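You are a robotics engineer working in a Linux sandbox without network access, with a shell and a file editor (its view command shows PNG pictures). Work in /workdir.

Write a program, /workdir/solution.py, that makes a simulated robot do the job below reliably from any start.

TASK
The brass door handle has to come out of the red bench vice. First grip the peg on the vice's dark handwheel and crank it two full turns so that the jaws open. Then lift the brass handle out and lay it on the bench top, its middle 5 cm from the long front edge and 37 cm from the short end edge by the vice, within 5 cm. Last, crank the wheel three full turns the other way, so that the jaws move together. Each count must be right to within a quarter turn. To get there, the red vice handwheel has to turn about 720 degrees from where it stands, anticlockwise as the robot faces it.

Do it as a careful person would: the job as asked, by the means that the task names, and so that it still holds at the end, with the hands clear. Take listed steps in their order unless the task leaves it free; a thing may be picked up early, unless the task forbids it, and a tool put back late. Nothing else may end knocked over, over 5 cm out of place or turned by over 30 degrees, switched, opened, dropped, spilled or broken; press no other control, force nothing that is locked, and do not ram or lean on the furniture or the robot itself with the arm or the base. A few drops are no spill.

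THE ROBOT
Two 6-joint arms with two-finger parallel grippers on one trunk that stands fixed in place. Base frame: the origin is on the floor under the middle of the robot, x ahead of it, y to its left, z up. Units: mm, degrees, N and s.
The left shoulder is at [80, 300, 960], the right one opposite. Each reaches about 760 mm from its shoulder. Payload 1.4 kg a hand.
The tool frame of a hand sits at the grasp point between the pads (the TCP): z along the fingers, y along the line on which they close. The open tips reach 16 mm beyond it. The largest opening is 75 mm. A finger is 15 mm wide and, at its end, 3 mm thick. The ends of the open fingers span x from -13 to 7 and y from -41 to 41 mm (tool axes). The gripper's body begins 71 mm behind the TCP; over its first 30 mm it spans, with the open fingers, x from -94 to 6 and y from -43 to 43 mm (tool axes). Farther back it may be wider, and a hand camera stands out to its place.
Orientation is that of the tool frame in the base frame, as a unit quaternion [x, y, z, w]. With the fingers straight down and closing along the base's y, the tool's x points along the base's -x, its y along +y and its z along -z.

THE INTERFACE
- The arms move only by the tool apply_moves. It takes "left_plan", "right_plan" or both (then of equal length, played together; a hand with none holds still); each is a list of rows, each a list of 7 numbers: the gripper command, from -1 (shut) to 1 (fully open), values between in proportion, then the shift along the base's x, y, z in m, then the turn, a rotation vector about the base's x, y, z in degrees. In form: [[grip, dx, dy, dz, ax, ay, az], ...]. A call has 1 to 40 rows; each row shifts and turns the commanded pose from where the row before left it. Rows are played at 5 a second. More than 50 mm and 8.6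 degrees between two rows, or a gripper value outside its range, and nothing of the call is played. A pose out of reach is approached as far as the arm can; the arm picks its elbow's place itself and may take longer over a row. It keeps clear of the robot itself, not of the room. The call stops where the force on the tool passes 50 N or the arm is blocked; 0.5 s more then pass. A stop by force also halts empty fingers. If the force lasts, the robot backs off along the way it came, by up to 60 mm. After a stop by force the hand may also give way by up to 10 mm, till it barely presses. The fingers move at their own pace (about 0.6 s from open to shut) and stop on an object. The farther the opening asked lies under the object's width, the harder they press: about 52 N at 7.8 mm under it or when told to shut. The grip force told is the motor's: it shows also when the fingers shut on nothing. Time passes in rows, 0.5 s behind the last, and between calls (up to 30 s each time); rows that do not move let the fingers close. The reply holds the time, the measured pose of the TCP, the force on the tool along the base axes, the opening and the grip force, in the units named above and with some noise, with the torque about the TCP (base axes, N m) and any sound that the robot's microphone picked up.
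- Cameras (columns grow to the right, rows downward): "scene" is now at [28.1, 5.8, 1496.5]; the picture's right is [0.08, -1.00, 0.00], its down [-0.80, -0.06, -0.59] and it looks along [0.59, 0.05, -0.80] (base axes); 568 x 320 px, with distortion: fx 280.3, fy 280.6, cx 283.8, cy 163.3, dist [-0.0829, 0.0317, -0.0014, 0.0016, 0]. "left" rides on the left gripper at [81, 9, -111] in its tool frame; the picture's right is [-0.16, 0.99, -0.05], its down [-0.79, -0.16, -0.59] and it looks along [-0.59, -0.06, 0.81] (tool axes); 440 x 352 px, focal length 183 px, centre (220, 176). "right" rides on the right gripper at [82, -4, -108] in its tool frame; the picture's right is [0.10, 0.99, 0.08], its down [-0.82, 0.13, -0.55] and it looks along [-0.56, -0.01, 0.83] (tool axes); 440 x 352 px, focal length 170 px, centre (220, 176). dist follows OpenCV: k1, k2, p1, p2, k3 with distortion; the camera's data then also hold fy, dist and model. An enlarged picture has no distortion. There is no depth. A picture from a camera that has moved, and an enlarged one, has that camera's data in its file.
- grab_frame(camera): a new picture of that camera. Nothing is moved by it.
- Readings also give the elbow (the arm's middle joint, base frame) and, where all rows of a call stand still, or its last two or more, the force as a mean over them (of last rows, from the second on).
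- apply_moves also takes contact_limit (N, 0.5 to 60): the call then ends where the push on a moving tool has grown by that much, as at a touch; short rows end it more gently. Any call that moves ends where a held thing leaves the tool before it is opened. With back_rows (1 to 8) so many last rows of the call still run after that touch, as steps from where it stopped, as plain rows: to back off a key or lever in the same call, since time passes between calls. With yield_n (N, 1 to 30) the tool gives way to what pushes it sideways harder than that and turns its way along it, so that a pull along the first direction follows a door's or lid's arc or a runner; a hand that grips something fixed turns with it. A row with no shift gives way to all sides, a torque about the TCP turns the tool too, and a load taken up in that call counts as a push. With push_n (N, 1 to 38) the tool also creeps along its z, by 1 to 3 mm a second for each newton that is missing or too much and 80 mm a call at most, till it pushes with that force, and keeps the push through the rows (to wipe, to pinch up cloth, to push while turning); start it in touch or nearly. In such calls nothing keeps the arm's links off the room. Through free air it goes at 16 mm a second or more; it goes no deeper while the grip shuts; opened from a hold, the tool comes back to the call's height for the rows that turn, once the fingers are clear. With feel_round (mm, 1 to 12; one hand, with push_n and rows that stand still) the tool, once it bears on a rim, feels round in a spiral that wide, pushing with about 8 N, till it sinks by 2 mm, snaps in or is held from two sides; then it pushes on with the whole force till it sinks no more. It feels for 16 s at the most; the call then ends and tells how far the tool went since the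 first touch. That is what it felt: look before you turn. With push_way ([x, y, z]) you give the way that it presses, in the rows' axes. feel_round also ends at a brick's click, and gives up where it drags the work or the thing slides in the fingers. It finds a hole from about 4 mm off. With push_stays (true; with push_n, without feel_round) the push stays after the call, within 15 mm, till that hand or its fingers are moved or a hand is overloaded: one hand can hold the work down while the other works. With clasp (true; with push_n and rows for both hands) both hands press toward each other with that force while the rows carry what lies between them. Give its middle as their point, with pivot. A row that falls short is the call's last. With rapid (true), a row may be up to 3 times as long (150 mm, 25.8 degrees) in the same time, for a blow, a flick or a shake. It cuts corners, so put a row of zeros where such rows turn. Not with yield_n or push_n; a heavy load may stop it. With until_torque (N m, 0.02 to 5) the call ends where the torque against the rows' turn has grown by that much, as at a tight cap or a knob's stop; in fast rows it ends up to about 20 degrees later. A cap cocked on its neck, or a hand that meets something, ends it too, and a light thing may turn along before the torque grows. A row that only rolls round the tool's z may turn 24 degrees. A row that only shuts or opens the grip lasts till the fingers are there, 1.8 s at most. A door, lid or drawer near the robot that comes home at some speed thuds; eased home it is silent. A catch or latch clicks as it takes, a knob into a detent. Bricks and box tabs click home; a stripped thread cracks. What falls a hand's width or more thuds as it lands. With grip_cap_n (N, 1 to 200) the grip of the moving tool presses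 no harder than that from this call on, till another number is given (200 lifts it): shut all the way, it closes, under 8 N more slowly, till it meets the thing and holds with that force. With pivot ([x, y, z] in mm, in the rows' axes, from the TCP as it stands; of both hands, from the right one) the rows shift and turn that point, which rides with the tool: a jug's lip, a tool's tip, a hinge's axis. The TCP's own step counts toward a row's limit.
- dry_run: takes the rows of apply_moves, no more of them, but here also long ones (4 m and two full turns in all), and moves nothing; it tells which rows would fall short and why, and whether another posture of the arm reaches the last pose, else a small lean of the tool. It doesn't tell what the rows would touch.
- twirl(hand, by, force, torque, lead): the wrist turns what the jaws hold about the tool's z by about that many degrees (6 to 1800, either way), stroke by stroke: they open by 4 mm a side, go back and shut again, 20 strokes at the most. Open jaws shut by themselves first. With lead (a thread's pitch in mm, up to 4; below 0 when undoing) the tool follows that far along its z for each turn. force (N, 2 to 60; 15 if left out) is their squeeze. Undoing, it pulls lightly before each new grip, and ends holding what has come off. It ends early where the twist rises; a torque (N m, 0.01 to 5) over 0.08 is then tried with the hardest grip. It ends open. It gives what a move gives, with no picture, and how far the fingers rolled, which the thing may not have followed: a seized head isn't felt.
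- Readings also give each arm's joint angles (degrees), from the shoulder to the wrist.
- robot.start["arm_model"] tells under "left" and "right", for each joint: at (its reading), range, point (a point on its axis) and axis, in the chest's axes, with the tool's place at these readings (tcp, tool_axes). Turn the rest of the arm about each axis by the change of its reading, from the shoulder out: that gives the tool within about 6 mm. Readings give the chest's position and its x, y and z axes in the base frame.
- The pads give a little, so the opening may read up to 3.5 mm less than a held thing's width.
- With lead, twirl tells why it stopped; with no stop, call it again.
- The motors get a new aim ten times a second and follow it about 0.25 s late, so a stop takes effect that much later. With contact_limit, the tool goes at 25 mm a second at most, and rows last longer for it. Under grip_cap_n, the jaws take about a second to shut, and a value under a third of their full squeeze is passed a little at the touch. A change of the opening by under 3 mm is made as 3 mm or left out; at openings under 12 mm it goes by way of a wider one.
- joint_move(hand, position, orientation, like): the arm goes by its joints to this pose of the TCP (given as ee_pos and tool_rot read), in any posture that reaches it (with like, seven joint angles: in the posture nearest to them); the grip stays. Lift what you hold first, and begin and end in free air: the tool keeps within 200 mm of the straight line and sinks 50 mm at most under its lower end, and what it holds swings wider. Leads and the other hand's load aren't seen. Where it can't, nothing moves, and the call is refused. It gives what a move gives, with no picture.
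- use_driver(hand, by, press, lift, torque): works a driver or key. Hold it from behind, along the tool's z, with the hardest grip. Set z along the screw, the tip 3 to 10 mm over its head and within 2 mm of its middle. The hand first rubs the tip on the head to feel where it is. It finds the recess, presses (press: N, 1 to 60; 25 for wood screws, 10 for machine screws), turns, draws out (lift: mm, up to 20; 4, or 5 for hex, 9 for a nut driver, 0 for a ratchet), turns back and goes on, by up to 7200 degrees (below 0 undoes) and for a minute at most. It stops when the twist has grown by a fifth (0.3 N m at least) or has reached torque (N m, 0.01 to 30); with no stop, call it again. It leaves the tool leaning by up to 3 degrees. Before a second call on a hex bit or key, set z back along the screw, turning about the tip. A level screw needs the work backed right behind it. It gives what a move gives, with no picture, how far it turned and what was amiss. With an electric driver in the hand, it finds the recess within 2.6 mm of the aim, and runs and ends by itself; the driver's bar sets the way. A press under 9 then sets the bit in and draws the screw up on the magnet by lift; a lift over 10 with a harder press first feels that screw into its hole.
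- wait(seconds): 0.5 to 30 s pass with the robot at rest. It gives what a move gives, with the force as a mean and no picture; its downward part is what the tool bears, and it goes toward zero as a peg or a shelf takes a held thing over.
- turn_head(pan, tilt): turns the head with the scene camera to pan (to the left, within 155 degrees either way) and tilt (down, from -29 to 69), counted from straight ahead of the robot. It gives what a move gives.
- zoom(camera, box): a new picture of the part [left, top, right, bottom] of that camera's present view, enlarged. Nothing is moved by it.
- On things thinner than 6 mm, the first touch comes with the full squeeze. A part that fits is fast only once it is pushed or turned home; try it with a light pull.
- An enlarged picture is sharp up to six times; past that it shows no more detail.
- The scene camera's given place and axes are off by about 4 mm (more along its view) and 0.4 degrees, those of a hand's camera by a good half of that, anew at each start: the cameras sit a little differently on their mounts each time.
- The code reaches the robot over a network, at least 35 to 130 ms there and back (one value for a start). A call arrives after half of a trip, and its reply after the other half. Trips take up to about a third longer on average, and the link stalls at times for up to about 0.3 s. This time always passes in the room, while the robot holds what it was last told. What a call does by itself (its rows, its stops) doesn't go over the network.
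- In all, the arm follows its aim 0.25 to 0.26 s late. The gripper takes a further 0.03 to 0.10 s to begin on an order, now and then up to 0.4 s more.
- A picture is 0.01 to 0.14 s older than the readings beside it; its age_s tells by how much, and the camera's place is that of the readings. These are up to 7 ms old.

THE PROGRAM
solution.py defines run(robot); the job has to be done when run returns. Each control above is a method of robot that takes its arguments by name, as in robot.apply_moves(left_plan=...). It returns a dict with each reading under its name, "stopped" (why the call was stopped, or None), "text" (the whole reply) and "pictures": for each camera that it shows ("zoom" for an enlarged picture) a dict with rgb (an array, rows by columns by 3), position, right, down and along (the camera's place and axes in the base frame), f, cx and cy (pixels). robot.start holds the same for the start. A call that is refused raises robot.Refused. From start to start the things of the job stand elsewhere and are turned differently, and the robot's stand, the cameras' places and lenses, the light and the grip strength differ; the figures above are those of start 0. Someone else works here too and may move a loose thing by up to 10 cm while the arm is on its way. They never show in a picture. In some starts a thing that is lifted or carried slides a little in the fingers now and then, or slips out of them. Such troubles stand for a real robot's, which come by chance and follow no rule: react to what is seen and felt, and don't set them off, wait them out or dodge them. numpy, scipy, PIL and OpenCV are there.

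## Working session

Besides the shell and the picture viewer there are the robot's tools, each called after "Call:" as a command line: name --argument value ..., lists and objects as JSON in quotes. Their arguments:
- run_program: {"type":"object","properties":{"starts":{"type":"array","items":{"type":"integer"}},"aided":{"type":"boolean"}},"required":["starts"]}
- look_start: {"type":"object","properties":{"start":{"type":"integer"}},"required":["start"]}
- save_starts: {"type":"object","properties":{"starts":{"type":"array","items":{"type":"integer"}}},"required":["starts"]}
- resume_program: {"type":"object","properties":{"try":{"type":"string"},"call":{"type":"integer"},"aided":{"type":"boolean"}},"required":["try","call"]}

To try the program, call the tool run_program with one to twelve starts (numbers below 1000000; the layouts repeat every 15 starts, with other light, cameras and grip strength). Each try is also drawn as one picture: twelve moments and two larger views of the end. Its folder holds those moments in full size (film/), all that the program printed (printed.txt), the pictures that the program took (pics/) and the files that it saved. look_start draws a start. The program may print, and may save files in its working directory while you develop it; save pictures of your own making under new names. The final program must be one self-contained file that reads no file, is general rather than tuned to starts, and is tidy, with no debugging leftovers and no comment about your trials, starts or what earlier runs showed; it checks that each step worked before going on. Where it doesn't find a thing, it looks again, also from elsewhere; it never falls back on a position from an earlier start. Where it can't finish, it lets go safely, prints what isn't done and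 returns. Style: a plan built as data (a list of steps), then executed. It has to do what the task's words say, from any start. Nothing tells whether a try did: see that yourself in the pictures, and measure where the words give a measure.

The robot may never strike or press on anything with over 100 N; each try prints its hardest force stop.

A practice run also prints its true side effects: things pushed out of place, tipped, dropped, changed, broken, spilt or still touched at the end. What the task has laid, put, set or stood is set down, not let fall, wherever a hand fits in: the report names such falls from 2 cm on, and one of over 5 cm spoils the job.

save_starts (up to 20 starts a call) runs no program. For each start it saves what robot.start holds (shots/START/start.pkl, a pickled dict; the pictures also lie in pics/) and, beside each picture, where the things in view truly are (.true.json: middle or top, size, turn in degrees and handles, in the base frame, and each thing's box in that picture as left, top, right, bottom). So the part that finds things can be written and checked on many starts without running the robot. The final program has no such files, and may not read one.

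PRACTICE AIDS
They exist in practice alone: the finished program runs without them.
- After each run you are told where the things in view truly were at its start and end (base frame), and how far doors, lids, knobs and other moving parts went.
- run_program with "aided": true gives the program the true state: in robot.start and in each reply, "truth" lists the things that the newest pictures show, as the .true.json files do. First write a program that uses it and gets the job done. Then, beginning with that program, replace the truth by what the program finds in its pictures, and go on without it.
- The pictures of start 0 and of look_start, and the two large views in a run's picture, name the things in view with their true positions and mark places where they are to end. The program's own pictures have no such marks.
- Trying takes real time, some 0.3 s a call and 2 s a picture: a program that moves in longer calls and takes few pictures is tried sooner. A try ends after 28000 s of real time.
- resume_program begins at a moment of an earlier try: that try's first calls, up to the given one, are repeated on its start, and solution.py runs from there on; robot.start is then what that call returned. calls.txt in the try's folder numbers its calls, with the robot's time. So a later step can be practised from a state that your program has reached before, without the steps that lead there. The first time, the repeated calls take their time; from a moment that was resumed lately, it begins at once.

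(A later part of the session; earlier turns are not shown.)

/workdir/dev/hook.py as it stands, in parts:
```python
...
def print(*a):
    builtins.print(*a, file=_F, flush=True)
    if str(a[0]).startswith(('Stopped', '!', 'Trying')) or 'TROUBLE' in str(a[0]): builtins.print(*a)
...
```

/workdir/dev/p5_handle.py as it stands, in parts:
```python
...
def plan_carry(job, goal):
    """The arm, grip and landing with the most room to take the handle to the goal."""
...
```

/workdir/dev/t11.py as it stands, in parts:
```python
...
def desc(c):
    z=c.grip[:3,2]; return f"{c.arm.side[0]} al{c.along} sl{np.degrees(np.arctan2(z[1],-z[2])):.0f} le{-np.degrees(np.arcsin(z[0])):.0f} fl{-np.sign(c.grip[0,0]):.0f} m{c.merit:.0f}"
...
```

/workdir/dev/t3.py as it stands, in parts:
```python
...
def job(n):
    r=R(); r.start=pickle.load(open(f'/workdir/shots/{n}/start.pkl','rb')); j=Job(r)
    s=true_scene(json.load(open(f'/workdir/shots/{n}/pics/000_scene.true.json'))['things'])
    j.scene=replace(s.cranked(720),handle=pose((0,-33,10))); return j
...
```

```bash
cd /workdir/dev && cat p4_job.py
```

```text
# ------------------------------------------------------------------- looking

ATTEMPTS = 6        # at each step
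WHEEL_DOUBTS = {"gap": 4, "peg": 6}
FIRST_DOUBTS = {"origin": (40, 40, 40), "yaw": 3, "front": 5, "end": 5,
                "handle": (10, 5, 0.5, 2, 2, 3), **WHEEL_DOUBTS}


class Job:
    """The robot and what it knows so far."""

    def __init__(self, robot):
        self.robot = robot
        self.arms = [Arm(robot, side) for side in ("left", "right")]
        self.wide = View(robot.start["pictures"]["scene"])
        self.scene = None
        self.wheel_goal = None      # the peg's angle that the turns so far should give
        self.carry = None           # how the handle is held
        self.laid = False           # whether the handle was set down, and not let fall

    def turn_head(self, pan, tilt):
        self.robot.turn_head(pan=float(np.clip(pan, -150, 150)), tilt=float(np.clip(tilt, -25, 68)))
        self.wide = View(self.robot.grab_frame(camera="scene")["pictures"]["scene"])

    def face(self, point, aside=0):
        way = unit(point - self.wide.eye)
        if aside or way @ self.wide.camera[:3, 2] < 0.99:
            self.turn_head(bearing(way) + aside, -np.degrees(np.arcsin(way[2])))

    def zoom(self, camera, size, pixel, times):
        half = size / times / 2
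        middle = np.clip(pixel, half, size - half)
        frame = [int(value) for value in np.r_[middle - half, middle + half]]
        return self.robot.zoom(camera=camera, box=frame)["pictures"]["zoom"]

    def head_view(self, point, height=300, aside=0):
        """An enlarged picture round the point that spans about that many mm."""
        self.face(point, aside)
        wide = self.wide
        times = np.clip(wide.size[1] * wide.depth(point) / wide.focal / height, 1.1, 6)
        return View(self.zoom("scene", wide.size, wide.project(point), times))

    def hand_view(self, arm, point, times=1.5):
        """An enlarged picture round the point from the hand's camera."""
        at_start = View(self.robot.start["pictures"][arm.side])
        in_hand = apply(np.linalg.inv(arm.tool), point)
        pixel = at_start.project(apply(arm.model_tool, in_hand))
        arm.reply = self.robot.wait(seconds=0.5)
        picture = self.zoom(arm.side, at_start.size, pixel, times)
        return View(picture, arm.reading, arm.gap).corrected(arm.error)

    def rest_hands(self, farther=0):
        """Take both hands up and aside, out of the line of sight to the vice."""
        for arm in self.arms:
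            place = arm.rest_pose(max(35, arm.outward * bearing(self.scene.origin) + 30) + farther)
            if norm(step_between(arm.tool, place)[:3]) > 30:
                arm.travel(self.scene, place)

    def looks(self, point, height):
        """Views of the point from the head, each with the head and the hands placed differently."""
        for aside, farther in ((0, 0), (14, 15), (-14, 30)):
            self.rest_hands(farther)
            yield self.head_view(point, height, aside)


def search_vice(job):
    """Look all round for the vice; True once it is recognised."""
    for pan in (None, 0, 50, -50, 100, -100):
        if pan is not None:
            job.turn_head(pan, 45)
        for spot in red_spots(job.wide, job.robot.start["chest position"][2])[:3]:
            view = job.head_view(spot, 380)
            scene = recognise_vice(view, spot)
            if min(agreement(view, scene, (group,)) for group in ("body", "slide")) > GOOD_FIT:
                job.scene = seek_bench_corner(view, seek_peg(view, scene))
                return True
    return False


def find_vice(job):
    if search_vice(job):
        return
    for arm in job.arms:        # an arm may hide it
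        arm.move([raised(arm.tool, 130), arm.rest_pose(35)], contact_limit=20)
    if not search_vice(job):
        raise Trouble("no vice is in sight")


def survey(job):
    """Fit the vice, its peg, the handle and the bench's corner with the arms out of the way."""
    for view in job.looks(job.scene.point("body", (-20, -40, 0)), 320):
        scene, _ = refine(job.scene, [view], FIRST_DOUBTS, ("body", "slide"))
        scene = seek_bench_corner(view, seek_peg(view, scene))
        scene = best_guess(view, [scene.changed({"handle": np.r_[x, np.zeros(5)]})
                                  for x in range(-30, 31, 2)], "handle")
        scene, (view,) = refine(scene, [view], FIRST_DOUBTS, reaches=(6, 5, 4, 3))
        if min(agreement(view, scene, (group,)) for group in EVERYTHING) > 0.8 * GOOD_FIT:
            job.scene, job.wheel_goal = scene, scene.peg
            return
    raise Trouble("the peg, the handle and the bench's corner were not all made out")


def overview(job, arm, point):
    """The vice as the hand's camera sees it from well above the bench, or None."""
    facing = pose(point, rotation(bearing(point - arm.pivots[0]) * Z))
    tools = [drawn_back(facing @ turned(pitch * Y), distance)
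             for distance in (260, 340, 420, 500) for pitch in (130, 145, 115)]
    job.rest_hands()
    for tool in arm.within_reach(tools)[:3]:
        arm.travel(job.scene, tool)
        view = job.hand_view(arm, point, norm(tool[:3, 3] - point) / 150)
        view = align_hand_view(view, job.scene, VICE, point)
        if agreement(view, job.scene, VICE) > GOOD_FIT:
            return view
    return None


def measure(job):
    """Learn the size of things, and so their distance, from the hands' lines of sight."""
    point = job.scene.point("body", (0, -30, 0))
    views = [job.head_view(point, 320), *(overview(job, arm, point) for arm in job.arms)]
    views = [view for view in views if view is not None]
    if len(views) < 2:
        raise Trouble("neither hand's camera made out the vice")
    job.scene, _ = refine(job.scene, views, {**FIRST_DOUBTS, "scale": 0.04}, reaches=(6, 5, 4, 3))


def read_wheel(job):
    """Correct the count of the strokes by the peg's angle as the head sees it."""
    expected = job.scene
    for view in job.looks(expected.point("body", (0, -50, 0)), 260):
        scene, (view,) = refine(expected, [view], WHEEL_DOUBTS, ("body", "slide"))
        scene, (view,) = refine(seek_peg(view, scene), [view], WHEEL_DOUBTS, VICE, (5, 4, 3))
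        if min(agreement(view, scene, (group,)) for group in VICE) > 0.8 * GOOD_FIT:
            job.scene = expected.cranked(scene.peg - expected.peg)
            return
    raise Trouble("the wheel could not be read")


def calibrate(job, arm, tools, groups, point, doubts):
    """Learn the hand's error from a picture of the groups, taken from the first pose that serves."""
    for tool in tools:
        arm.travel(job.scene, tool)
        view = align_hand_view(job.hand_view(arm, point), job.scene, groups, point)
        scene, (view,) = refine(job.scene, [view], doubts)
        if agreement(view, scene, groups) > GOOD_FIT and norm(view.error / view.doubt) < 7:
            job.scene, arm.error = scene, view.error
            return view
    raise Mishap(f"the {arm.side} hand's camera did not make out what it was to grip")


# ------------------------------------------------------------------ cranking
# The peg is fixed to the wheel, so the hand has to roll with it: the wheel is
# cranked in strokes, and between them the open hand rolls back round the peg.

LONGEST_STROKE = 180


def peg_grip(scene, roll, tilt, short=0):
    """The hand's pose on the peg (or short of it), tilted and then rolled round the peg."""
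    place = scene.to_vice(pose(scene.point("peg", (CRANK_RADIUS, PEG_END + 20 - short, 0))))
    axes = rotation(-roll * Y) @ rotation(-tilt * X) @ np.column_stack([-Z, -X, Y])
    return scene.to_base(pose(place[:3, 3], axes)) @ pose((6, 0, 3))


def stroke_poses(scene, roll, tilt, angle, every=7.5):
    return [peg_grip(scene.cranked(a), roll + a, tilt)
            for a in np.linspace(0, angle, int(np.ceil(abs(angle) / every)) + 1)]


def plan_stroke(arm, scene, remaining):
    """Roll, tilt and angle of the longest stroke that the arm can make."""
    for longest in range(LONGEST_STROKE, 0, -30):
        angle = remaining / np.ceil(abs(remaining) / (longest + 8))
        for tilt in (0, 15, 30):
            rolls = [middle - angle / 2 for middle in (0, -15, 15, -30, 30)]
            room, roll = max((arm.room(stroke_poses(scene, r, tilt, angle, 30)), r) for r in rolls)
            if room > 7:
                return roll, tilt, angle
    raise Trouble("the wheel is out of reach")


def crank_arm(job):
    """The arm that reaches round the wheel most easily."""
    def ease(arm):
        return max(arm.room([peg_grip(job.scene.cranked(a), 0, tilt) for a in range(0, 360, 60)])
                   for tilt in (0, 15, 30))
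    return max(job.arms, key=ease)


def reach_peg(job, arm):
    """Look at the peg from the hand, then put the open fingers round it."""
    looks = [peg_grip(job.scene, roll, tilt, 85) for roll in (0, -30, 30) for tilt in (15, 30, 45, 60)]
    calibrate(job, arm, arm.within_reach(looks)[:4], VICE, job.scene.point("slide", (0, -90, 0)), {})
    roll, tilt, _ = plan_stroke(arm, job.scene, job.wheel_goal - job.scene.peg)
    for way_in in ((roll, tilt), (0, 15), (0, 30)):
        tools = [peg_grip(job.scene, *way_in, short) for short in (55, 25, 0)]
        if arm.room(tools) > 5:
            arm.travel(job.scene, tools[0])
            arm.settle(tools[0], 3)
            arm.move(tools, 50)
            return way_in
    raise Trouble("the peg is out of reach")


def make_stroke(job, arm, held):
    """Roll back from the (roll, tilt) held, grip and crank. Returns those at the end, and success."""
    roll, tilt, angle = plan_stroke(arm, job.scene, job.wheel_goal - job.scene.peg)
    count = int(norm(np.subtract(held, (roll, tilt))) / 8) + 2
    arm.relax()
    arm.move([peg_grip(job.scene, *between) for between in np.linspace(held, (roll, tilt), count)])
    if arm.settle(peg_grip(job.scene, roll, tilt), 3) > 10:
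        return (roll, tilt), False
    before = arm.tool
    arm.set_fingers(0)
    went_well = holds_peg(job, arm)
    if went_well:
        arm.relax()
        went_well = arm.move(stroke_poses(job.scene, roll, tilt, angle)) and holds_peg(job, arm)
    rolled = -step_between(before, arm.tool)[3:] @ job.scene.frame[:3, 1]
    rolled = angle / 2 + wrap(rolled - angle / 2)
    job.scene = job.scene.cranked(rolled)
    arm.set_fingers(WIDE_OPEN)
    return (roll + rolled, tilt), went_well and abs(rolled) > abs(angle) / 2


def holds_peg(job, arm):
    return abs(arm.gap - 2 * PEG_RADIUS * job.scene.scale) < 4


def leave_peg(job, arm, held):
    for way_out in (held, (0, 15), (0, 30)):
        tools = [peg_grip(job.scene, *between) for between in np.linspace(held, way_out, 6)]
        tools += [peg_grip(job.scene, *way_out, short) for short in (30, 60)]
        if arm.room(tools) > 3:
            break
    arm.relax()
    arm.move(tools, 80)


def crank(job, turns):
    """Crank the wheel by its peg; turns above zero are anticlockwise and open the jaws."""
    job.wheel_goal += 360 * turns
    arm = crank_arm(job)
    for attempts_left in reversed(range(ATTEMPTS + 1)):
        read_wheel(job)
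        off = abs(job.wheel_goal - job.scene.peg)
        if off < 25:
            return
        if not attempts_left:
            raise Trouble(f"the wheel is {off:.0f} degrees off its count")
        try:
            held, went_well = reach_peg(job, arm), True
        except Mishap as mishap:
            print(f"Trying again: {mishap}")
            continue
        while went_well and abs(job.wheel_goal - job.scene.peg) > 12:
            held, went_well = make_stroke(job, arm, held)
        leave_peg(job, arm, held)
```

```bash
cd /workdir/dev && cat p2_see.py
```

```text
# -------------------------------------------------------------------- seeing

HEAD_DOUBT = (2, 2, 2, 0.2, 0.2, 0.2)   # how far a camera may be from its given pose
HAND_DOUBT = (7, 7, 7, 4, 4, 4)
GOOD_FIT = 0.5                          # share of an outline that has to lie on edges
FAR = 1e5


class View:
    """A picture with its camera; error is a step about the pivot."""

    def __init__(self, picture, tool=None, gap=None):
        self.rgb = np.ascontiguousarray(picture["rgb"], np.uint8)
        self.size = np.array(self.rgb.shape[1::-1])
        self.focal = picture["f"]
        self.centre = np.array([picture["cx"], picture["cy"]]) - 0.5
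        if picture.get("dist") is not None:
            matrix = np.c_[np.diag([self.focal, self.focal, 0])[:, :2], np.r_[self.centre, 1]]
            self.rgb = cv2.undistort(self.rgb, matrix, np.array(picture["dist"], float))
        axes = np.column_stack([picture[name] for name in ("right", "down", "along")])
        self.given = self.camera = pose(picture["position"], Rotation.from_matrix(axes).as_matrix())
        self.error = np.zeros(6)
        self.on_hand = tool is not None
        self.pivot = (tool if self.on_hand else self.given)[:3, 3]
        self.doubt = HAND_DOUBT if self.on_hand else HEAD_DOUBT
        self.free = np.ones(self.rgb.shape[:2], np.float32)
        if self.on_hand:
            self._mask_hand(tool, gap)
        self._sort_colours()

    def _mask_hand(self, tool, gap):
        palm = box((-94, 6), (-60, 60), (-110, -60))
        for points in (finger_points(gap, -1), finger_points(gap, 1), palm):
            self.fill(self.free, apply(tool, points), 0)
        rim = int(0.04 * self.focal)
        self.free = cv2.erode(self.free, np.ones((rim, rim), np.uint8))

    def _sort_colours(self):
        self.smooth = cv2.GaussianBlur(self.rgb.astype(np.float32), (0, 0), 0.8)
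        red, green, blue = self.smooth.transpose(2, 0, 1)
        light = red + green + blue + 30
        redness, yellowness = (red + blue - 2 * green) / light, (green - blue) / light
        not_red = ramp(redness, 0.15, 0.08)
        wood = ramp((red - blue) / light, 0.06, 0.14) * not_red
        olive = np.log((green + 8) / np.sqrt((red + 8) * (blue + 8)))
        olive -= np.median(np.append(olive[wood > 0.5], 0))
        brass = ramp(olive, 0.04, 0.09) * ramp((red - blue) / light, 0.03, 0.07)
        self.colours = {
            "red": ramp(redness, 0.1, 0.2) * ramp((red - blue) / light, 0.05, 0.12),
            "dark": ramp(light, 330, 240) * ramp(np.hypot(redness, yellowness), 0.12, 0.06),
            "brass": brass,
            "tarnish": brass * ramp(olive, 0.22, 0.16),
            "wood": wood,
        }

    def corrected(self, error):
        view = copy.copy(self)
        view.error = error
        view.camera = nudge(pose(self.pivot), error) @ pose(-self.pivot) @ self.given
        return view

    @property
    def eye(self):
        return self.camera[:3, 3]

    def depth(self, points):
        return (points - self.eye) @ self.camera[:3, 2]

    def project(self, points):
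        local = (points - self.eye) @ self.camera[:3, :3]
        return self.centre + self.focal * local[..., :2] / np.maximum(local[..., 2:], 1)

    def rays(self, pixels):
        flat = (np.asarray(pixels) - self.centre) / self.focal
        return flat @ self.camera[:3, :2].T + self.camera[:3, 2]

    def fill(self, image, points, value):
        hull = cv2.convexHull(self.project(points).round().astype(np.int32))
        cv2.fillConvexPoly(image, hull, value)


def pick(image, pixels):
    """The image's values at an array of rows of pixels; zero outside it."""
    return cv2.remap(image, pixels.astype(np.float32), None, cv2.INTER_LINEAR)


class Outline:
    """Points along the outlines that the parts of some groups show in a view."""

    def __init__(self, view, scene, groups, hiding=EVERYTHING):
        self.view = view
        placed = scene.placements()
        rows = np.vstack([np.empty((0, 8))] + [
            self._trace(index, placed[part.group])
            for index, part in enumerate(PARTS) if part.group in groups and part.colour in view.colours])
        rows = rows[np.all((rows[:, 4:6] > 5) & (rows[:, 4:6] < view.size - 6), axis=1)]
        rows = rows[view.free[rows[:, 5].astype(int), rows[:, 4].astype(int)] > 0]
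        if hiding and len(rows):
            rows = rows[self._shown(rows, scene, hiding)]
        parts = [PARTS[int(index)] for index in rows[:, 0]]
        self.group = np.array([part.group for part in parts], str)
        self.colour = np.array([part.colour for part in parts], str)
        self.points, self.pixels, self.normals = rows[:, 1:4], rows[:, 4:6], rows[:, 6:8]

    def _trace(self, index, placement):
        """Rows of part number, point, pixel and outward normal, 4 pixels apart."""
        points = PARTS[index].points
        corners = apply(placement, points)
        depth, pixels = self.view.depth(corners), self.view.project(corners)
        if depth.min() < 20:
            return np.empty((0, 8))
        first = cv2.convexHull(pixels.astype(np.float32), returnPoints=False)[:, 0]
        second = np.roll(first, -1)
        ends = np.r_[0, np.cumsum(norm(pixels[second] - pixels[first], axis=1))]
        along = np.arange(0, ends[-1], 4)
        edge = np.searchsorted(ends, along, "right") - 1
        a, b, length = first[edge], second[edge], np.diff(ends)[edge, None]
        share = (along - ends[edge])[:, None] / length
        near, far = share / depth[b, None], (1 - share) / depth[a, None]
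        way = (pixels[b] - pixels[a]) / length
        return np.c_[np.full(len(a), index), (near * points[b] + far * points[a]) / (near + far),
                     pixels[a] + share * length * way, way[:, 1], -way[:, 0]]

    def _shown(self, rows, scene, hiding):
        """Which points are neither hidden nor set against their own colour."""
        own, count = rows[:, 0].astype(int), len(rows)
        rays = self.view.rays(np.vstack([rows[:, 4:6] + side * rows[:, 6:8] for side in (-1.5, 1.5)]))
        depths = np.vstack([scene.depths(self.view.eye, rays, hiding), np.full(2 * count, FAR)])
        inner, outer = depths[:, :count], depths[:, count:]
        colours = np.array(["peg" if part.group == "peg" else part.colour for part in PARTS] + [""])
        return ((inner.argmin(axis=0) == own) & (outer.min(axis=0) > inner.min(axis=0) - 6)
                & (colours[outer.argmin(axis=0)] != colours[own]))

    def match(self, reach):
        """Seek each point's edge within reach pixels; return how good the edges are."""
        self.targets, self.weights = self.pixels, np.zeros(len(self.pixels))
        if not len(self.pixels):
            return self.weights
        offsets = np.arange(-reach - 3, reach + 4)
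        across = self.pixels[:, None] + offsets[:, None] * self.normals[:, None]
        sideways = self.normals[:, None, ::-1] * (-1.5, 1.5)

        def profile(image):
            return sum(pick(image, across + side * sideways) for side in (-1, 0, 1)) / 3

        rgb, own = profile(self.view.smooth), np.zeros(across.shape[:2])
        for colour in set(self.colour):
            own[self.colour == colour] = profile(self.view.colours[colour])[self.colour == colour]
        slope = norm(rgb[:, 4:-2] - rgb[:, 2:-4], axis=2)
        inside = np.maximum(own[:, :-6], own[:, 1:-5])
        outside = np.minimum(own[:, 6:], own[:, 5:-1]) * (self.group != "peg")[:, None]
        fits = (0.1 + inside) * (1.15 - outside)
        fits[self.colour == "brass"] = 0.5 + 0.5 * fits[self.colour == "brass"]   # it has bright glints
        score = slope / (slope + 0.1 * norm(rgb[:, 3:-3], axis=2) + 2) * fits
        score *= np.exp(-0.5 * (offsets[3:-3] / reach) ** 2)
        free = pick(self.view.free, across)
        score *= free[:, :-6] * free[:, 6:]
        peaks = (slope[:, 1:-1] >= slope[:, :-2]) & (slope[:, 1:-1] >= slope[:, 2:])
        score = score[:, 1:-1] * peaks
        best = score.argmax(axis=1) + 1
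        before, at, after = (slope[np.arange(len(best)), best + i] for i in (-1, 0, 1))
        between = np.clip((after - before) / np.maximum(2 * (2 * at - before - after), 1e-6), -0.5, 0.5)
        self.targets = self.pixels + (best - reach + between)[:, None] * self.normals
        self.weights = score.max(axis=1)
        return self.weights

    def misses(self, view, placed):
        """Pixels from each point to its edge."""
        points = np.empty_like(self.points)
        for group, matrix in placed.items():
            points[self.group == group] = apply(matrix, self.points[self.group == group])
        return ((view.project(points) - self.targets) * self.normals).sum(axis=1)


def agreement(view, scene, groups):
    """The share of these groups' outline that lies on edges of the right colour."""
    outline = Outline(view, scene, groups)
    weights = outline.match(3)
    near = norm(outline.targets - outline.pixels, axis=1) < 1.6
    return np.sum(near & (weights > 0.15)) / max(len(weights), 20)


def best_guess(view, scenes, group):
    """The scene in which the group's outline meets the best edges."""
    def merit(scene):
        weights = Outline(view, scene, (group,), hiding=()).match(3)
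        return weights.sum() / max(len(weights), 20)
    return max(scenes, key=merit)


def refine(scene, views, doubts, groups=EVERYTHING, reaches=(10, 7, 5, 4, 3)):
    """Fit the fields named in doubts, and each camera's error, to the edges."""
    spreads = [np.atleast_1d(doubt) for doubt in (*doubts.values(), *(v.doubt for v in views))]
    cuts, spread = np.cumsum([len(s) for s in spreads])[:-1], np.concatenate(spreads)
    values = np.zeros(len(spread))
    values[-6 * len(views):] = np.concatenate([view.error / view.doubt for view in views])

    def unpack(values):
        pieces = np.split(values * spread, cuts)
        return (scene.changed(dict(zip(doubts, pieces))),
                [view.corrected(error) for view, error in zip(views, pieces[len(doubts):])])

    def misses(values, outlines):
        guess, cameras = unpack(values)
        placed = guess.placements()
        return np.concatenate([o.misses(view, placed) for o, view in zip(outlines, cameras)])

    for reach in reaches:
        guess, cameras = unpack(values)
        outlines = [Outline(view, guess, set(groups) - {"bench"} if view.on_hand else groups, groups)
                    for view in cameras]
        trust = 0.3 * np.concatenate([outline.match(reach) for outline in outlines])
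        miss, identity = misses(values, outlines), np.eye(len(values))
        slopes = np.column_stack([misses(values + 1e-3 * row, outlines) - miss for row in identity]) * 1e3
        change = np.zeros(len(values))
        for width in reach * np.array([1, 0.7, 0.5, 0.35, 0.25, 0.25]):
            weighted = slopes.T * trust / (1 + ((miss + slopes @ change) / width) ** 2)
            change = -np.linalg.solve(weighted @ slopes + identity, weighted @ miss + values)
        values = values + change
    return unpack(values)


def colour_match(view, scene, groups, reach):
    """Slide a drawing of the groups over the picture: best merit and its pixel shift."""
    placed = scene.placements()
    pieces = [(apply(placed[part.group], part.points), part.colour)
              for part in PARTS if part.group in groups]
    pieces.sort(key=lambda piece: -norm(piece[0].mean(axis=0) - view.eye))
    merit, energy = 0, 1e-6
    for colour in {own for _, own in pieces} & set(view.colours):
        drawing = np.zeros_like(view.free)
        for points, own in pieces:
            view.fill(drawing, points, float(own == colour))
        drawing, seen = cv2.pyrDown(drawing), cv2.pyrDown(view.colours[colour] * view.free)
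        drawing -= cv2.GaussianBlur(drawing, (0, 0), 6)
        merit = merit + cv2.matchTemplate(np.pad(seen, reach // 2), drawing, cv2.TM_CCORR)
        energy += np.sum(drawing ** 2)
    _, best, _, place = cv2.minMaxLoc(merit)
    return best / np.sqrt(energy), 2 * (np.array(place) - reach // 2)


def red_spots(view, height):
    """Red patches that could be a vice within reach, taken to be at that height."""
    mask = cv2.morphologyEx(np.uint8(view.colours["red"] > 0.6), cv2.MORPH_CLOSE, np.ones((9, 9)))
    _, _, stats, centres = cv2.connectedComponentsWithStats(mask)
    spots = []
    for area, ray in zip(stats[1:, cv2.CC_STAT_AREA], view.rays(centres[1:])):
        depth = (height - view.eye[2]) / min(ray[2], -1e-3)
        spot, width = view.eye + depth * ray, np.sqrt(area) * depth / view.focal
        if norm(spot[:2]) < 1100 and 50 < width < 260:
            spots.append((abs(np.log(width / 130)), spot))
    return [spot for _, spot in sorted(spots, key=lambda pair: pair[0])]


def recognise_vice(view, spot):
    """Fit the vice to a close view of a red spot, its size not yet known."""
    facing = bearing(spot) - 90
    groups, guesses = ("body", "slide"), []
    for yaw, farther in itertools.product(np.arange(-84, 85, 8) + facing, (0.92, 1, 1.08)):
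        scene = Scene(view.eye + farther * (spot - view.eye), yaw)
        merit, shift = colour_match(view, scene, groups, 70)
        origin = view.eye + view.depth(scene.origin) * view.rays(view.project(scene.origin) + shift)
        guesses.append((merit, replace(scene, origin=origin)))
    guesses.sort(key=lambda pair: -pair[0])
    doubts = {"origin": (40, 40, 40), "yaw": 8, "gap": 5}
    fits = [refine(scene, [view], doubts, groups, (12, 10, 7, 5, 4))[0] for _, scene in guesses[:3]]
    return max(fits, key=lambda scene: agreement(view, scene, groups))


def seek_peg(view, scene):
    return best_guess(view, [replace(scene, peg=scene.peg + a) for a in range(-180, 180, 3)], "peg")


def seek_bench_corner(view, scene):
    scene = replace(scene, end=-300)
    scene = best_guess(view, [replace(scene, front=y) for y in range(-150, -20, 2)], "bench")
    return best_guess(view, [replace(scene, end=x) for x in range(-300, -70, 2)], "bench")


def align_hand_view(view, scene, groups, middle):
    """Turn and shift a hand's camera till the groups round that point lie where they are seen."""
    pivot, guesses = pose(view.pivot), []

    def placed(camera):
        return view.corrected(step_between(pivot, camera @ np.linalg.inv(view.given) @ pivot))

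    sight = middle - view.eye
    for farther, roll in itertools.product(np.linspace(-0.16, 0.16, 9), (-7, -3.5, 0, 3.5, 7)):
        moved = placed(nudge(view.camera, np.r_[-farther * sight, roll * unit(sight)]))
        merit, shift = colour_match(moved, scene, groups, 80)
        seen = unit(moved.rays(moved.project(middle) + shift))
        swing = np.r_[0, 0, 0, np.degrees(np.cross(seen, unit(sight)))]
        guesses.append((merit, placed(nudge(moved.camera, swing))))
    guesses.sort(key=lambda pair: -pair[0])
    fits = [refine(scene, [guess], {}, groups, (20, 14, 10, 7, 5, 4))[1][0] for _, guess in guesses[:4]]
    return max(fits, key=lambda fit: agreement(fit, scene, groups))


class HandleSearch:
    """Rates the ways in which the handle could lie on the vice and the bench.

    A place is x, y and yaw of the handle in the vice frame. Its height and
    pitch follow from what it would rest on; roll tells which face is up.
    """

    CELL = 4                # mm to a cell of the height map, pixels to one of the depth map
    CORNER = (-300, -200)   # where the height map begins
    STATIONS = np.linspace(-HALF_LENGTH, HALF_LENGTH, 21)

    def __init__(self, view, scene):
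        self.view, self.scene = view, scene
        cells = self.CELL * np.mgrid[:150, :240][::-1].reshape(2, -1).T + self.CORNER
        above = scene.point("body", FAR * Z)
        rays = (scene.point("body", np.insert(cells, 2, 0, axis=1)) - above) / FAR
        heights = FAR - scene.depths(above, rays, FIXTURES).min(axis=0)
        self.heights = np.float32(heights.clip(-1000)).reshape(150, 240)
        pixels = np.mgrid[:view.size[1]:self.CELL, :view.size[0]:self.CELL][::-1]
        depths = scene.depths(view.eye, view.rays(pixels.reshape(2, -1).T), VICE).min(axis=0)
        self.depths = np.float32(depths.clip(0, 2000)).reshape(pixels.shape[1:])
        self.pixels_per_mm = view.focal / view.depth(scene.point("handle"))
        self.brass = cv2.GaussianBlur(view.colours["brass"], (0, 0), 5 * self.pixels_per_mm)

    def rest(self, places, roll):
        """The handle's middle and axes at each place."""
        at_foot = abs(abs(self.STATIONS) - FOOT_AT) <= 10
        under = {0: np.where(at_foot, HALF_HEIGHT, -5), 180: HALF_HEIGHT}.get(roll, HALF_WIDTH)
        yaw, pitches, lifts = np.radians(places[:, 2]), np.radians(np.arange(-45, 46, 3)), []
        span = self.STATIONS[:, None] * np.c_[np.cos(yaw), np.sin(yaw)][:, None]
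        middles, span = np.float32(places[:, None, :2] - self.CORNER), np.float32(span)
        for cos, sin in np.float32(np.c_[np.cos(pitches), np.sin(pitches)]):
            ground = pick(self.heights, (middles + cos * span) / self.CELL)
            lifts.append((ground + np.float32(cos * under - sin * self.STATIONS)).max(axis=1))
        angles = np.c_[yaw, -pitches[np.argmin(lifts, axis=0)], np.full(len(yaw), np.radians(roll))]
        return np.c_[places[:, :2], np.min(lifts, axis=0)], Rotation.from_euler("ZYX", angles).as_matrix()

    def merits(self, places, roll):
        """Brass where the handle would show, none beside it, and tarnish if its top shows."""
        middles, axes = self.rest(places, roll)

        def seen(image, xs, y, z):
            local = np.array(list(itertools.product(xs, y, z)))
            points = self.scene.point("body", middles[:, None] + local @ axes.swapaxes(1, 2))
            pixels = self.view.project(points)
            shown = pick(self.depths, pixels / self.CELL) > self.view.depth(points)
            return (shown * (pick(image, pixels) - 0.35)).sum(axis=1), pixels

        bar, pixels = seen(self.brass, 0.95 * self.STATIONS, [0], [BAR_AT])
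        feet, _ = seen(self.brass, (-FOOT_AT, FOOT_AT), (-9, 0, 9), [-11])
        beyond, _ = seen(self.brass, HALF_LENGTH * np.r_[-1.25, -1.1, 1.1, 1.25], (-3, 3), [BAR_AT])
        tarnish, _ = seen(self.view.colours["tarnish"], 0.9 * self.STATIONS[::2], [0], [HALF_HEIGHT])
        eye = self.scene.to_vice(self.view.camera)[:3, 3]
        top_shows = np.clip(((eye - middles) * axes[:, :, 2]).sum(axis=1) / 300, -1, 1)
        way = pixels[:, -1:] - pixels[:, :1]
        aside = 23 * self.pixels_per_mm * way[..., ::-1] * (-1, 1) / norm(way, axis=2, keepdims=True)
        beside = sum(pick(self.brass, (pixels + side * aside).clip(0, self.view.size - 1)) for side in (-1, 1))
        return bar + feet + 0.4 * top_shows * tarnish - 0.7 * beyond - 0.7 * beside.sum(axis=1)

    def best(self, reach):
        """For each face up, the best pose within reach of the last one; the likeliest first."""
        found = []
        for roll in (0, 90, 180, 270):
            place = np.r_[self.scene.handle[:2, 3], 0]
            for spans, spacing in (((reach, min(reach, 170), 90), 9), ((12, 12, 10), 2)):
                places = place + grid(*((-span, span) for span in spans), spacing)
                places = places[(places[:, 0] > self.scene.end) & (places[:, 1] > self.scene.front - 30)]
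                merits = np.concatenate([self.merits(some, roll) for some in np.array_split(places, 4)])
                place = places[merits.argmax()]
            (middle,), (axes,) = self.rest(place[None], roll)
            found.append((merits.max(), pose(middle, axes)))
        return sorted(found, key=lambda pair: -pair[0])


def seek_handle(view, scene, reach):
    """The scene with the handle where the view shows it, or None."""
    fits = []
    for merit, handle in HandleSearch(view, scene).best(reach):
        fit, (seen,) = refine(replace(scene, handle=handle), [view],
                              {"handle": (6, 6, 0.7, 3, 2, 3)}, reaches=(6, 5, 4, 3))
        share = agreement(seen, fit, ("handle",))
        if merit > 2.5 and share > 0.7 * GOOD_FIT:
            fits.append((share + merit / 10, fit))
    return max(fits, key=lambda pair: pair[0], default=(0, None))[1]
```

```bash
cd /workdir/dev && cat lg.sh gl.sh sm.py t14.py t15.py t11.py t3.py lib.py ed.py t10.py; ls /workdir /workdir/*/ | head -120
```

```text
#!/bin/bash
# handle part of a log
sed -n '/Done: crank the jaws open/,/Done: lay/p' /workdir/runs/$1/log.txt | sed -E 's/ +/ /g; s/\[ /[/g; s/cpu.*fe -?[0-9]+ -?[0-9]+//; s/ q\[[^]]*\]//' | cut -c1-${2:-200}
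#!/bin/bash
# compact gap/lag timeline of the handle part
/workdir/dev/lg.sh $1 400 | python3 -c "
import sys,re
o=[]
for l in sys.stdin:
    m=re.match(r' #(\d+) (.) t(\d+) n(\d+) p\[(.*?)\] lag\[(.*?)\].*gap ([\d.]+)(.*)',l)
    if m:
        if float(m[7])<70: o.append(f\"#{m[1]}/t{m[3]}/z{float(m[5].split()[2]):.0f}/l{float(m[6].split()[2]):.0f}/g{m[7]}\"+('!' if 'STOP' in m[8] else ''))
    elif l.startswith(('<find_h','<calib',' carry')) or 'TROUB' in l: o.append('\n'+re.sub(r'hb.*','',l.strip())+'\n')
print(' '.join(o).replace('\n \n','\n'))"
"""summary of runs: goal distance, scale etc."""
from lib import *
import os,re
for d in sorted(os.listdir('/workdir/runs')):
    if not d.startswith(tuple(sys.argv[1:])): continue
    j,LOG,PICS=load(d); ts=true_scene(j.robot.start['truth'])
    h=[t for p in PICS for t in (p[2] or []) if t['name']=='brass door handle'][-1]
    p=ts.to_vice(pose(h['centre']))[:3,3]; txt=open(f'/workdir/runs/{d}/log.txt').read()
    errs=[round(float(norm(max((a[0][:3] for a in l[2]),key=norm)))) for l in LOG if l[0]=='calibrate']
    F=max(norm([float(v) for v in m.split()]) for m in re.findall(r'F\[([^\]]*)\]',txt))
    print(d,f's {j.scene.scale:.3f}/{ts.scale:.3f} do',j.scene.origin-ts.origin,'err',errs,'end',(p[:2]*ts.scale-(np.array([-170,-84])*ts.scale+(370,50))).round(),'tilt',h['tilt'],f'F{F:.0f}','grips',txt.count('<grip_handle>'),'strokes',txt.count('<make_stroke>'),'stops',txt.count('STOP'))
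from lib import *
for d in sys.argv[1:]:
    j,LOG,PICS=load(d); ts=true_scene(j.robot.start['truth']); last=None
    for N,p,tr,arms in PICS:
        for t in tr or []:
            if t['name']=='brass door handle':
                k=(tuple(np.round(t['centre'])))
                if k!=last: print(d,N,ts.to_vice(pose(t['centre']))[:3,3],{a:b for a,b in t.items() if a not in('name','box','centre','size')})
                last=k
from t11 import *
rng=np.random.default_rng(int(sys.argv[2]) if len(sys.argv)>2 else 0)
for n in eval(sys.argv[1]):
    j=job(n); o=[]
    for k in range(16):
        roll=90*(k%4); x,y,yaw=rng.uniform(170,320),rng.uniform(-45,50),rng.uniform(-70,70)
        y=max(y,-70+80*abs(np.sin(np.radians(yaw))))
        j.scene=replace(j.scene,handle=pose((x,y,-43 if roll%180==0 else -46))@turned(yaw*Z)@turned(roll*X)); t=time.time()
        try: plan_carry(j,goal); o.append(f'ok{time.time()-t:.0f}')
        except Trouble: o.append(f'F({x:.0f},{y:.0f},{yaw:.0f},{roll}){time.time()-t:.0f}')
    print(n,' '.join(o),flush=True)
from t3 import *
goal=np.array([200,-34,-43.])
def desc(c):
    z=c.grip[:3,2]; return f"{c.arm.side[0]} al{c.along} sl{np.degrees(np.arctan2(z[1],-z[2])):.0f} le{-np.degrees(np.arcsin(z[0])):.0f} fl{-np.sign(c.grip[0,0]):.0f} m{c.merit:.0f}"
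if __name__=='__main__':
  for n in range(15):
    j=job(n); t=time.time(); print(n,desc(plan_carry(j,goal)),round(time.time()-t,1))
  rng=np.random.default_rng(0)
  for n in (0,5,3,12,14):
    j=job(n); o=[]
    H=[pose((50,-17,-7))@turned(22*Y),pose((0,-33,29))@turned(90*X),pose((0,-21,32))@turned(180*X)]
    for k in range(8):
        roll=90*(k%4); H.append(pose((rng.uniform(180,260),rng.uniform(-50,40),-43 if roll%180==0 else -46))@turned(rng.uniform(-50,50)*Z)@turned(roll*X))
    for h in H:
        j.scene=replace(j.scene,handle=h); t=time.time()
        try: o.append(desc(plan_carry(j,goal))+f' {time.time()-t:.0f}s')
        except Trouble: o.append('FAIL')
    print(n,' | '.join(o))
from lib import *
import json
def job(n):
    r=R(); r.start=pickle.load(open(f'/workdir/shots/{n}/start.pkl','rb')); j=Job(r)
    s=true_scene(json.load(open(f'/workdir/shots/{n}/pics/000_scene.true.json'))['things'])
    j.scene=replace(s.cranked(720),handle=pose((0,-33,10))); return j
def about(h,along,v): return pose(apply(h,along*X))@turned(v)@pose(-apply(h,along*X))@h
if __name__=='__main__':
  NS=(0,5,10,1,2,3,4,7,8,12,14)
  J=[job(n) for n in NS]; s=J[0].scene; goal=resting_place(s,50,370)
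  print(NS)
  for along,flip in ((80,-1),(80,1)):
   for slant in (0,45,53):
    for lean in range(-20,76,5):
        c=Carry(None,*handle_grip(along,slant,lean,flip)); hand=hand_points(c.width+16); shut=hand_points(c.width)
        mid=pose((0,-21,10)); way=[about(raised(mid,h),along,-p*Y) for h,p in ((10,6),(28,10),(46,10),(95,0))]
        g=about(raised(goal,6),along,-2*Y-(12 if slant else 0)*X)
        t0,t1=c.tool(s,s.handle),c.tool(s,g); nf=2*len(finger_points(1,1))
        cl=np.array([min(s.clearance(apply(drawn_back(t0,d),hand),VICE+('bench',)) for d in (0,20,40,70)),min(s.clearance(apply(c.tool(s,h),shut),VICE) for h in way),s.clearance(apply(t1,shut[shut[:,2]<-30]),('bench',)),s.clearance(apply(t1,shut),('bench',))])
        if cl[:3].min()<2: continue
        o=[]
        for j in J:
            tools=[c.tool(j.scene,h) for h in (s.handle,*way,lifted(goal),g)]
            rr=[(a.room([drawn_back(tools[0],70),*tools]),a.side[0]) for a in j.arms]; m=max(rr); o.append('%s%2d'%(m[1],m[0]) if m[0]>0 else ' - ')
        if set(o)!={' - '}: print(along,flip,slant,lean,cl.round(),*o)
import pickle,glob,sys,time
from mont import mont
exec(''.join(open(f).read() for f in sorted(glob.glob('/workdir/dev/p[0-9]_*.py'))))
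np.set_printoptions(precision=1,suppress=True,linewidth=200)
def draw(view,scene,groups=EVERYTHING):
    o=Outline(view,scene,set(groups)-({'bench'} if view.on_hand else set())); w=o.match(3); d=norm(o.targets-o.pixels,axis=1)
    im=view.rgb.copy(); im[view.free==0]//=2
    for p,ok in zip(o.pixels,(d<1.6)&(w>.15)): cv2.circle(im,(int(p[0]+.5),int(p[1]+.5)),1,(0,255,0) if ok else (0,128,255),-1)
    return im
def true_scene(tr):
    T={t['name']:t for t in tr}; W=T['red vice handwheel']; a=unit(W['axis'])
    s=T['brass door handle']['size'][0]/200; yaw=np.degrees(np.arctan2(-a[1],-a[0]))-90
    gap=W['now']/60+1.5
    return Scene(np.array(W['pivot'])-a*s*(93.5+gap),yaw,s,gap,W['now']-1710,-84,-170)
class R: pass
def load(d,k=-1):
    LOG,PICS,start=pickle.load(open(f'/workdir/runs/{d}/out.pkl','rb'))
    r=R(); r.start=start; j=Job(r); j.scene=Scene(**LOG[k][1])
    for a,(e,t,aim,op) in zip(j.arms,LOG[k][2]): a.error=e
    return j,LOG,PICS
def sub(f,pairs):
    s=open(f).read()
    for a,b in pairs:
        assert s.count(a)==1,(f,a,s.count(a)); s=s.replace(a,b)
    open(f,'w').write(s)
def between(f,a,b,new):
    s=open(f).read(); i=s.index(a); k=s.index(b,i) if b else len(s); open(f,'w').write(s[:i]+new+s[k:])
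from lib import *
ims=[]
for d,ks in (('010_start0',(36,104)),('010_start1',(34,99)),('010_start14',(45,93,82))):
    j,LOG,PICS=load(d); S=true_scene(j.robot.start['truth']).cranked(720)
    for k in ks:
        v,tr=[(View(p['zoom']),tr) for n,p,tr,_ in PICS if n==k][0]; t=time.time()
        S=replace(S,handle=pose((100,-20,100)))
        _,(v,)=refine(S,[v],{},FIXTURES)
        print([(round(float(m),1),h[:3,3].round()) for m,h in HandleSearch(v,S).best(270)],round(time.time()-t,1))
        s=seek_handle(v,S,270); H=[x for x in tr if x['name']=='brass door handle']
        if s: print('  ',s.point('handle')-H[0]['centre'] if H else None,step_between(np.eye(4),s.handle),round(agreement(v,s,('handle',)),2))
        ims+=[draw(v,s or S)]
ims.append(np.uint8(np.dstack([v.colours['brass']*255]*3)))
mont(ims,'/tmp/a.png',4,.8)
/workdir:
dev
pics
runs
shots
solution.py
start0

/workdir/dev/:
a.txt
b.txt
base.py
e1.py
e2.py
e3.py
e4.py
e5.py
ed.py
gl.sh
hook.py
kin.py
lg.sh
lib.py
mk.sh
mont.py
o.png
p1_geom.py
p2_see.py
p3_arm.py
p4_job.py
p5_handle.py
p6_plan.py
reach.py
reach2.py
reach3.py
sm.py
t1.py
t10.py
t11.py
t12.py
t13.py
t14.py
t15.py
t16.py
t2.py
t3.py
t4.py
t5.py
t6.py
t7.py
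t8.py
t9.py
v4.py
vis0.py
vis1.py

/workdir/pics/:

/workdir/runs/:
002_start0
002_start1
003_start0
003_start1
004_start1
005_start0
006_start1
006_start16
007_start0
008_start12
008_start15
008_start2
008_start25
009_start0
009_start1
009_start14
010_start0
010_start1
010_start14
012_start12
012_start14
012_start2
012_start3
012_start4
012_start5
013_start14
013_start5
014_start1
014_start2
014_start3
015_start10
015_start11
015_start13
015_start19
015_start27
015_start30
015_start6
015_start7
015_start8
015_start9
016_start27
017_start27
018_start27
018_start29
018_start9
019_start31
019_start32
019_start33
019_start34
019_start35
019_start36
019_start37
019_start38
019_start39
019_start40
019_start44
019_start45
020_start40

/workdir/shots/:
```

```bash
cd /workdir/dev && for r in 32 37 38 40; do echo "== $r"; ./gl.sh 019_start$r | cut -c1-600; done; python3 - <<'E'
from t11 import *
for n in range(15):
    j=job(n); t=time.time(); print(n,desc(plan_carry(j,goal)),round(time.time()-t,1), j.scene.origin, round(j.scene.yaw), round(j.scene.scale,3))
E
```

```text
== 32

<find_handle>  h[0.7 -33.9 10. 0.2 0.2 -0.3] 
carry right 80 43 25 [-70.7 50.9 -49.1] [70.7 50.9 -49.1]
<calibrate>  h[0.1 -32.6 10.1 -0.5 -0.2 0.4] 
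 #47/t117/z967/l-6/g61.0 #48/t118/z964/l-7/g61.0 #49/t118/z964/l-9/g61.0 #50/t119/z961/l-8/g61.0 #51/t121/z940/l-7/g61.0 #52/t122/z943/l-10/g42.1 #53/t123/z952/l-8/g42.1 #54/t124/z952/l-8/g42.1 #55/t125/z962/l1/g42.1 #56/t126/z964/l6/g42.1 #57/t126/z965/l10/g42.1 #58/t127/z964/l15/g42.1 #59/t128/z976/l24/g42.1 #60/t129/z988/l23/g42.1 #61/t131/z1018/l39/g42.1 #62/t132/z1029/l43/g42.1 #63/t132/z1030/l48/g42.1 #64/t133/z1039/l43/g42.1 #65/t136/z1086/l0/g0.0! 
<lay_handle> TROUBLE the handle slipped out of the fingers
 #66/t137/z1086/l0/g11.9 #67/t140/z1122/l7/g11.9 
<find_handle>  h[156.5 -32.8 -45.9 -87.6 -17.8 17.3] 
carry right 0 12 41 [-70.7 70.7 -0. ] [70.7 70.7 0. ]
<calibrate>  h[154.6 -31.9 -45.4 -94.8 -18.9 17. ] 
 #88/t173/z926/l0/g29.7! #89/t173/z925/l0/g29.7! 
<grip_handle> TROUBLE the hand did not get to the handle
 #90/t175/z926/l-1/g41.9 #91/t176/z930/l0/g41.9! 
<find_handle>  h[156.2 -33. -45.9 -86.3 -17.5 18. ] 
carry right 0 12 41 [-70.7 70.7 -0. ] [70.7 70.7 0. ]
<calibrate>  h[154.8 -32.4 -45.6 -95.4 -18.9 17.2] 
 #99/t192/z942/l0/g30.5! #100/t192/z941/l0/g30.5! 
<grip_handle> TROUBLE the hand did not get to the handle
 #101/t194/z939/l2/g42.4 #102/t195/z941/l0/g42.4! 
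<find_handle>  h[156.3 -33. -45.9 -86.4 -17.5 18.5] 
carry right 0 12 41 [-70.7 70.7 -0. ] [70.7 70.7 0. ]
<calibrate>  h[154.5 -32.2 -45.6 -95.4 -18.7 17.5] 
 #108/t209/z940/l0/g30.8! #109/t210/z937/l0/g30.8! 
<grip_handle> TROUBLE the hand did not get to the handle
 #110/t212/z938/l-1/g42.7 #111/t213/z946/l0/g42.7! 
<find_handle>  h[156.3 -33. -45.9 -86.3 -17.5 18.2] 
carry right 0 12 41 [-70.7 70.7 -0. ] [70.7 70.7 0. ]
<calibrate>  h[154.4 -32.2 -45.2 -95.4 -19. 17.5] 
 #117/t227/z931/l0/g30.0! #118/t228/z931/l0/g30.0! 
<grip_handle> TROUBLE the hand did not get to the handle
 #119/t229/z932/l-1/g42.1 #120/t231/z928/l0/g42.1! 
<find_handle>  h[156.2 -33. -45.9 -86.5 -17.5 18.2] 
carry right 0 12 41 [-70.7 70.7 -0. ] [70.7 70.7 0. ]
<calibrate>  h[154.5 -32.3 -45.6 -95.1 -18.8 17.6] 
 #126/t245/z940/l0/g30.8! #127/t246/z940/l0/g30.8! 
<grip_handle> TROUBLE the hand did not get to the handle
 #128/t247/z939/l1/g42.7 #129/t248/z941/l0/g42.7! 
<find_handle>  h[156.3 -33. -45.9 -86.4 -17.5 17.9] 

== 37

<find_handle>  h[0.5 -32.8 10. -0.4 0.2 -0.1] 
carry right 80 43 24 [-70.7 50.9 -49.1] [70.7 50.9 -49.1]
<calibrate>  h[0.9 -32.8 10. -0.4 -0.3 0.7] 
 #50/t115/z988/l0/g60.9 #51/t116/z987/l1/g60.9 #52/t117/z972/l-4/g60.9 #53/t118/z970/l-5/g60.9 #54/t119/z970/l-5/g41.8 #55/t120/z979/l-3/g41.8 #56/t121/z980/l-5/g41.8 #57/t122/z990/l3/g41.8 #58/t122/z992/l6/g41.8 #59/t123/z989/l12/g41.8 #60/t124/z990/l17/g41.8 #61/t125/z1001/l26/g41.8 #62/t126/z1014/l25/g41.8 #63/t128/z1041/l42/g41.5 #64/t129/z1057/l42/g41.5 #65/t130/z1058/l44/g41.5 #66/t131/z1102/l0/g0.0! 
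<lay_handle> TROUBLE the handle slipped out of the fingers
 #67/t132/z1102/l-0/g11.9 #68/t135/z1141/l1/g11.9 
<find_handle>  h[-50.9 -24.9 -7.9 2.1 -24.7 0.9] 
<plan_carry> TROUBLE no arm can take the handle to its place

== 38

<find_handle>  h[0.7 -32.9 10. -0.2 -0.1 -0.2] 
carry right 80 43 26 [-70.7 50.9 -49.1] [70.7 50.9 -49.1]
<calibrate>  h[0.5 -32.4 9.9 -0.1 -0.3 0.3] 
 #47/t120/z990/l2/g60.8 #48/t120/z994/l-1/g60.8 #49/t121/z994/l-3/g60.8 #50/t122/z992/l-3/g60.8 #51/t124/z972/l-3/g60.8 #52/t126/z974/l-5/g42.5 #53/t127/z984/l-4/g42.5 #54/t128/z985/l-6/g42.5 #55/t129/z985/l-8/g42.5 #56/t129/z984/l-9/g42.5 #57/t130/z994/l-0/g42.5 #58/t131/z996/l3/g42.5 #59/t132/z996/l7/g42.5 #60/t133/z996/l11/g42.5 #61/t134/z1006/l22/g42.5 #62/t135/z1013/l26/g42.5 #63/t136/z1016/l30/g42.5 #64/t137/z1019/l32/g42.1 #65/t139/z1056/l41/g42.1 #66/t140/z1076/l0/g0.0! 
<lift_handle> TROUBLE the handle slipped out of the fingers
 #67/t141/z1076/l0/g11.9 #68/t144/z1108/l11/g11.9 
<find_handle>  h[8.6 -25.1 10.1 -0.2 0.2 -12.6] 
carry right 80 43 18 [-76.6 46.2 -44.7] [64.3 55.1 -53.2]
<calibrate>  h[7.9 -25.7 10. 0.1 0.3 -13.3] 
 #86/t173/z983/l5/g60.8 #87/t174/z984/l8/g60.8 #88/t174/z986/l10/g60.8 #89/t175/z987/l11/g60.8 #90/t177/z975/l5/g60.8 #91/t178/z974/l3/g60.8 #92/t179/z973/l1/g60.8 #93/t180/z973/l-0/g60.8 #94/t181/z973/l-0/g0.0 
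<grip_handle> TROUBLE the fingers did not get a good hold of the handle
 #95/t183/z973/l-0/g11.9 #96/t185/z1004/l10/g11.9 
<find_handle>  h[36.6 -18.2 -3. -3.7 27.4 2.7] 
<plan_carry> TROUBLE no arm can take the handle to its place

== 40

<find_handle>  h[0.2 -33. 10.1 -1.3 0.2 0.3] 
carry right 80 43 31 [-34.2 75. -56.6] [-94. -27.3 20.6]
<calibrate>  h[0.4 -31.9 9.8 -3.1 0.9 0.9] 
 #55/t125/z988/l-5/g60.8 #56/t125/z984/l-4/g60.8 #57/t127/z960/l-4/g60.8 #58/t128/z959/l-4/g42.1 #59/t130/z969/l-4/g42.1 #60/t130/z970/l-5/g42.1 #61/t131/z982/l2/g42.1 #62/t132/z982/l7/g42.1 #63/t133/z980/l13/g42.1 #64/t134/z978/l22/g42.1 #65/t135/z983/l0/g42.1! #66/t137/z1012/l0/g42.1! #67/t139/z1099/l-25/g42.1 #68/t142/z971/l-27/g42.1 #69/t143/z945/l-32/g42.1 #70/t144/z930/l-28/g42.1 #71/t145/z923/l-11/g42.1 #72/t146/z947/l-35/g54.2 #73/t149/z1044/l-43/g54.2 
<find_handle> TROUBLE the right arm was stopped on its way

0 r al80 sl53 le15 fl1 m30 3.2 [680.7  92.7 942. ] -86 1.0
1 r al80 sl46 le45 fl-1 m24 2.8 [ 709.2 -113.9  939. ] -138 1.0
2 r al80 sl46 le45 fl-1 m24 3.2 [739.8 -87.5 941. ] -136 1.0
3 r al80 sl46 le45 fl-1 m25 2.8 [700.1  -7.2 960. ] -131 1.02
4 r al80 sl46 le45 fl-1 m25 2.7 [744.2 -74.7 963. ] -136 1.02
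5 r al80 sl53 le50 fl-1 m23 2.9 [693.7 115.  951. ] -96 1.02
6 r al80 sl46 le45 fl-1 m24 2.7 [731.9 -90.1 944. ] -139 1.0
7 r al80 sl46 le45 fl-1 m24 2.7 [728.1 -18.2 950. ] -128 1.0
8 r al80 sl46 le45 fl-1 m25 2.9 [ 736.9 -104.8  964. ] -138 1.02
9 r al80 sl46 le45 fl-1 m25 2.9 [710.9 -64.9 955. ] -133 1.02
10 r al80 sl53 le50 fl-1 m23 2.9 [696.3  69.7 952. ] -93 1.02
11 r al80 sl46 le45 fl-1 m24 2.7 [694.7 -38.5 945. ] -133 1.0
12 r al80 sl46 le45 fl-1 m24 2.9 [ 693.2 -177.1  936. ] -142 1.0
13 r al80 sl46 le45 fl-1 m24 2.8 [ 703.2 -142.1  932. ] -142 1.0
14 l al80 sl46 le10 fl1 m33 2.6 [504.9 512.5 931. ] -91 1.0
```

```bash
cd /workdir/runs; ls 019_start38 019_start38/film; cat 019_start38/printed.txt | head
```

```text
019_start38:
calls.txt
film
film.png
fit02.png
fit03.png
fit06.png
fit13.png
fit15.png
fit18.png
fit20.png
fit22.png
log.txt
out.pkl
pics
printed.txt
solution.py

019_start38/film:
00_0s.png
01_20s.png
02_30s.png
03_52s.png
04_67s.png
05_90s.png
06_108s.png
07_130s.png
08_149s.png
09_160s.png
10_179s.png
11_194s.png
<lift_handle> TROUBLE the handle slipped out of the fingers
Trying again: the handle slipped out of the fingers
<grip_handle> TROUBLE the fingers did not get a good hold of the handle
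Trying again: the fingers did not get a good hold of the handle
<plan_carry> TROUBLE no arm can take the handle to its place
Stopped: no arm can take the handle to its place. Not done: lay the handle on the bench; crank the jaws together by three turns; see that the handle still lies in its place
```

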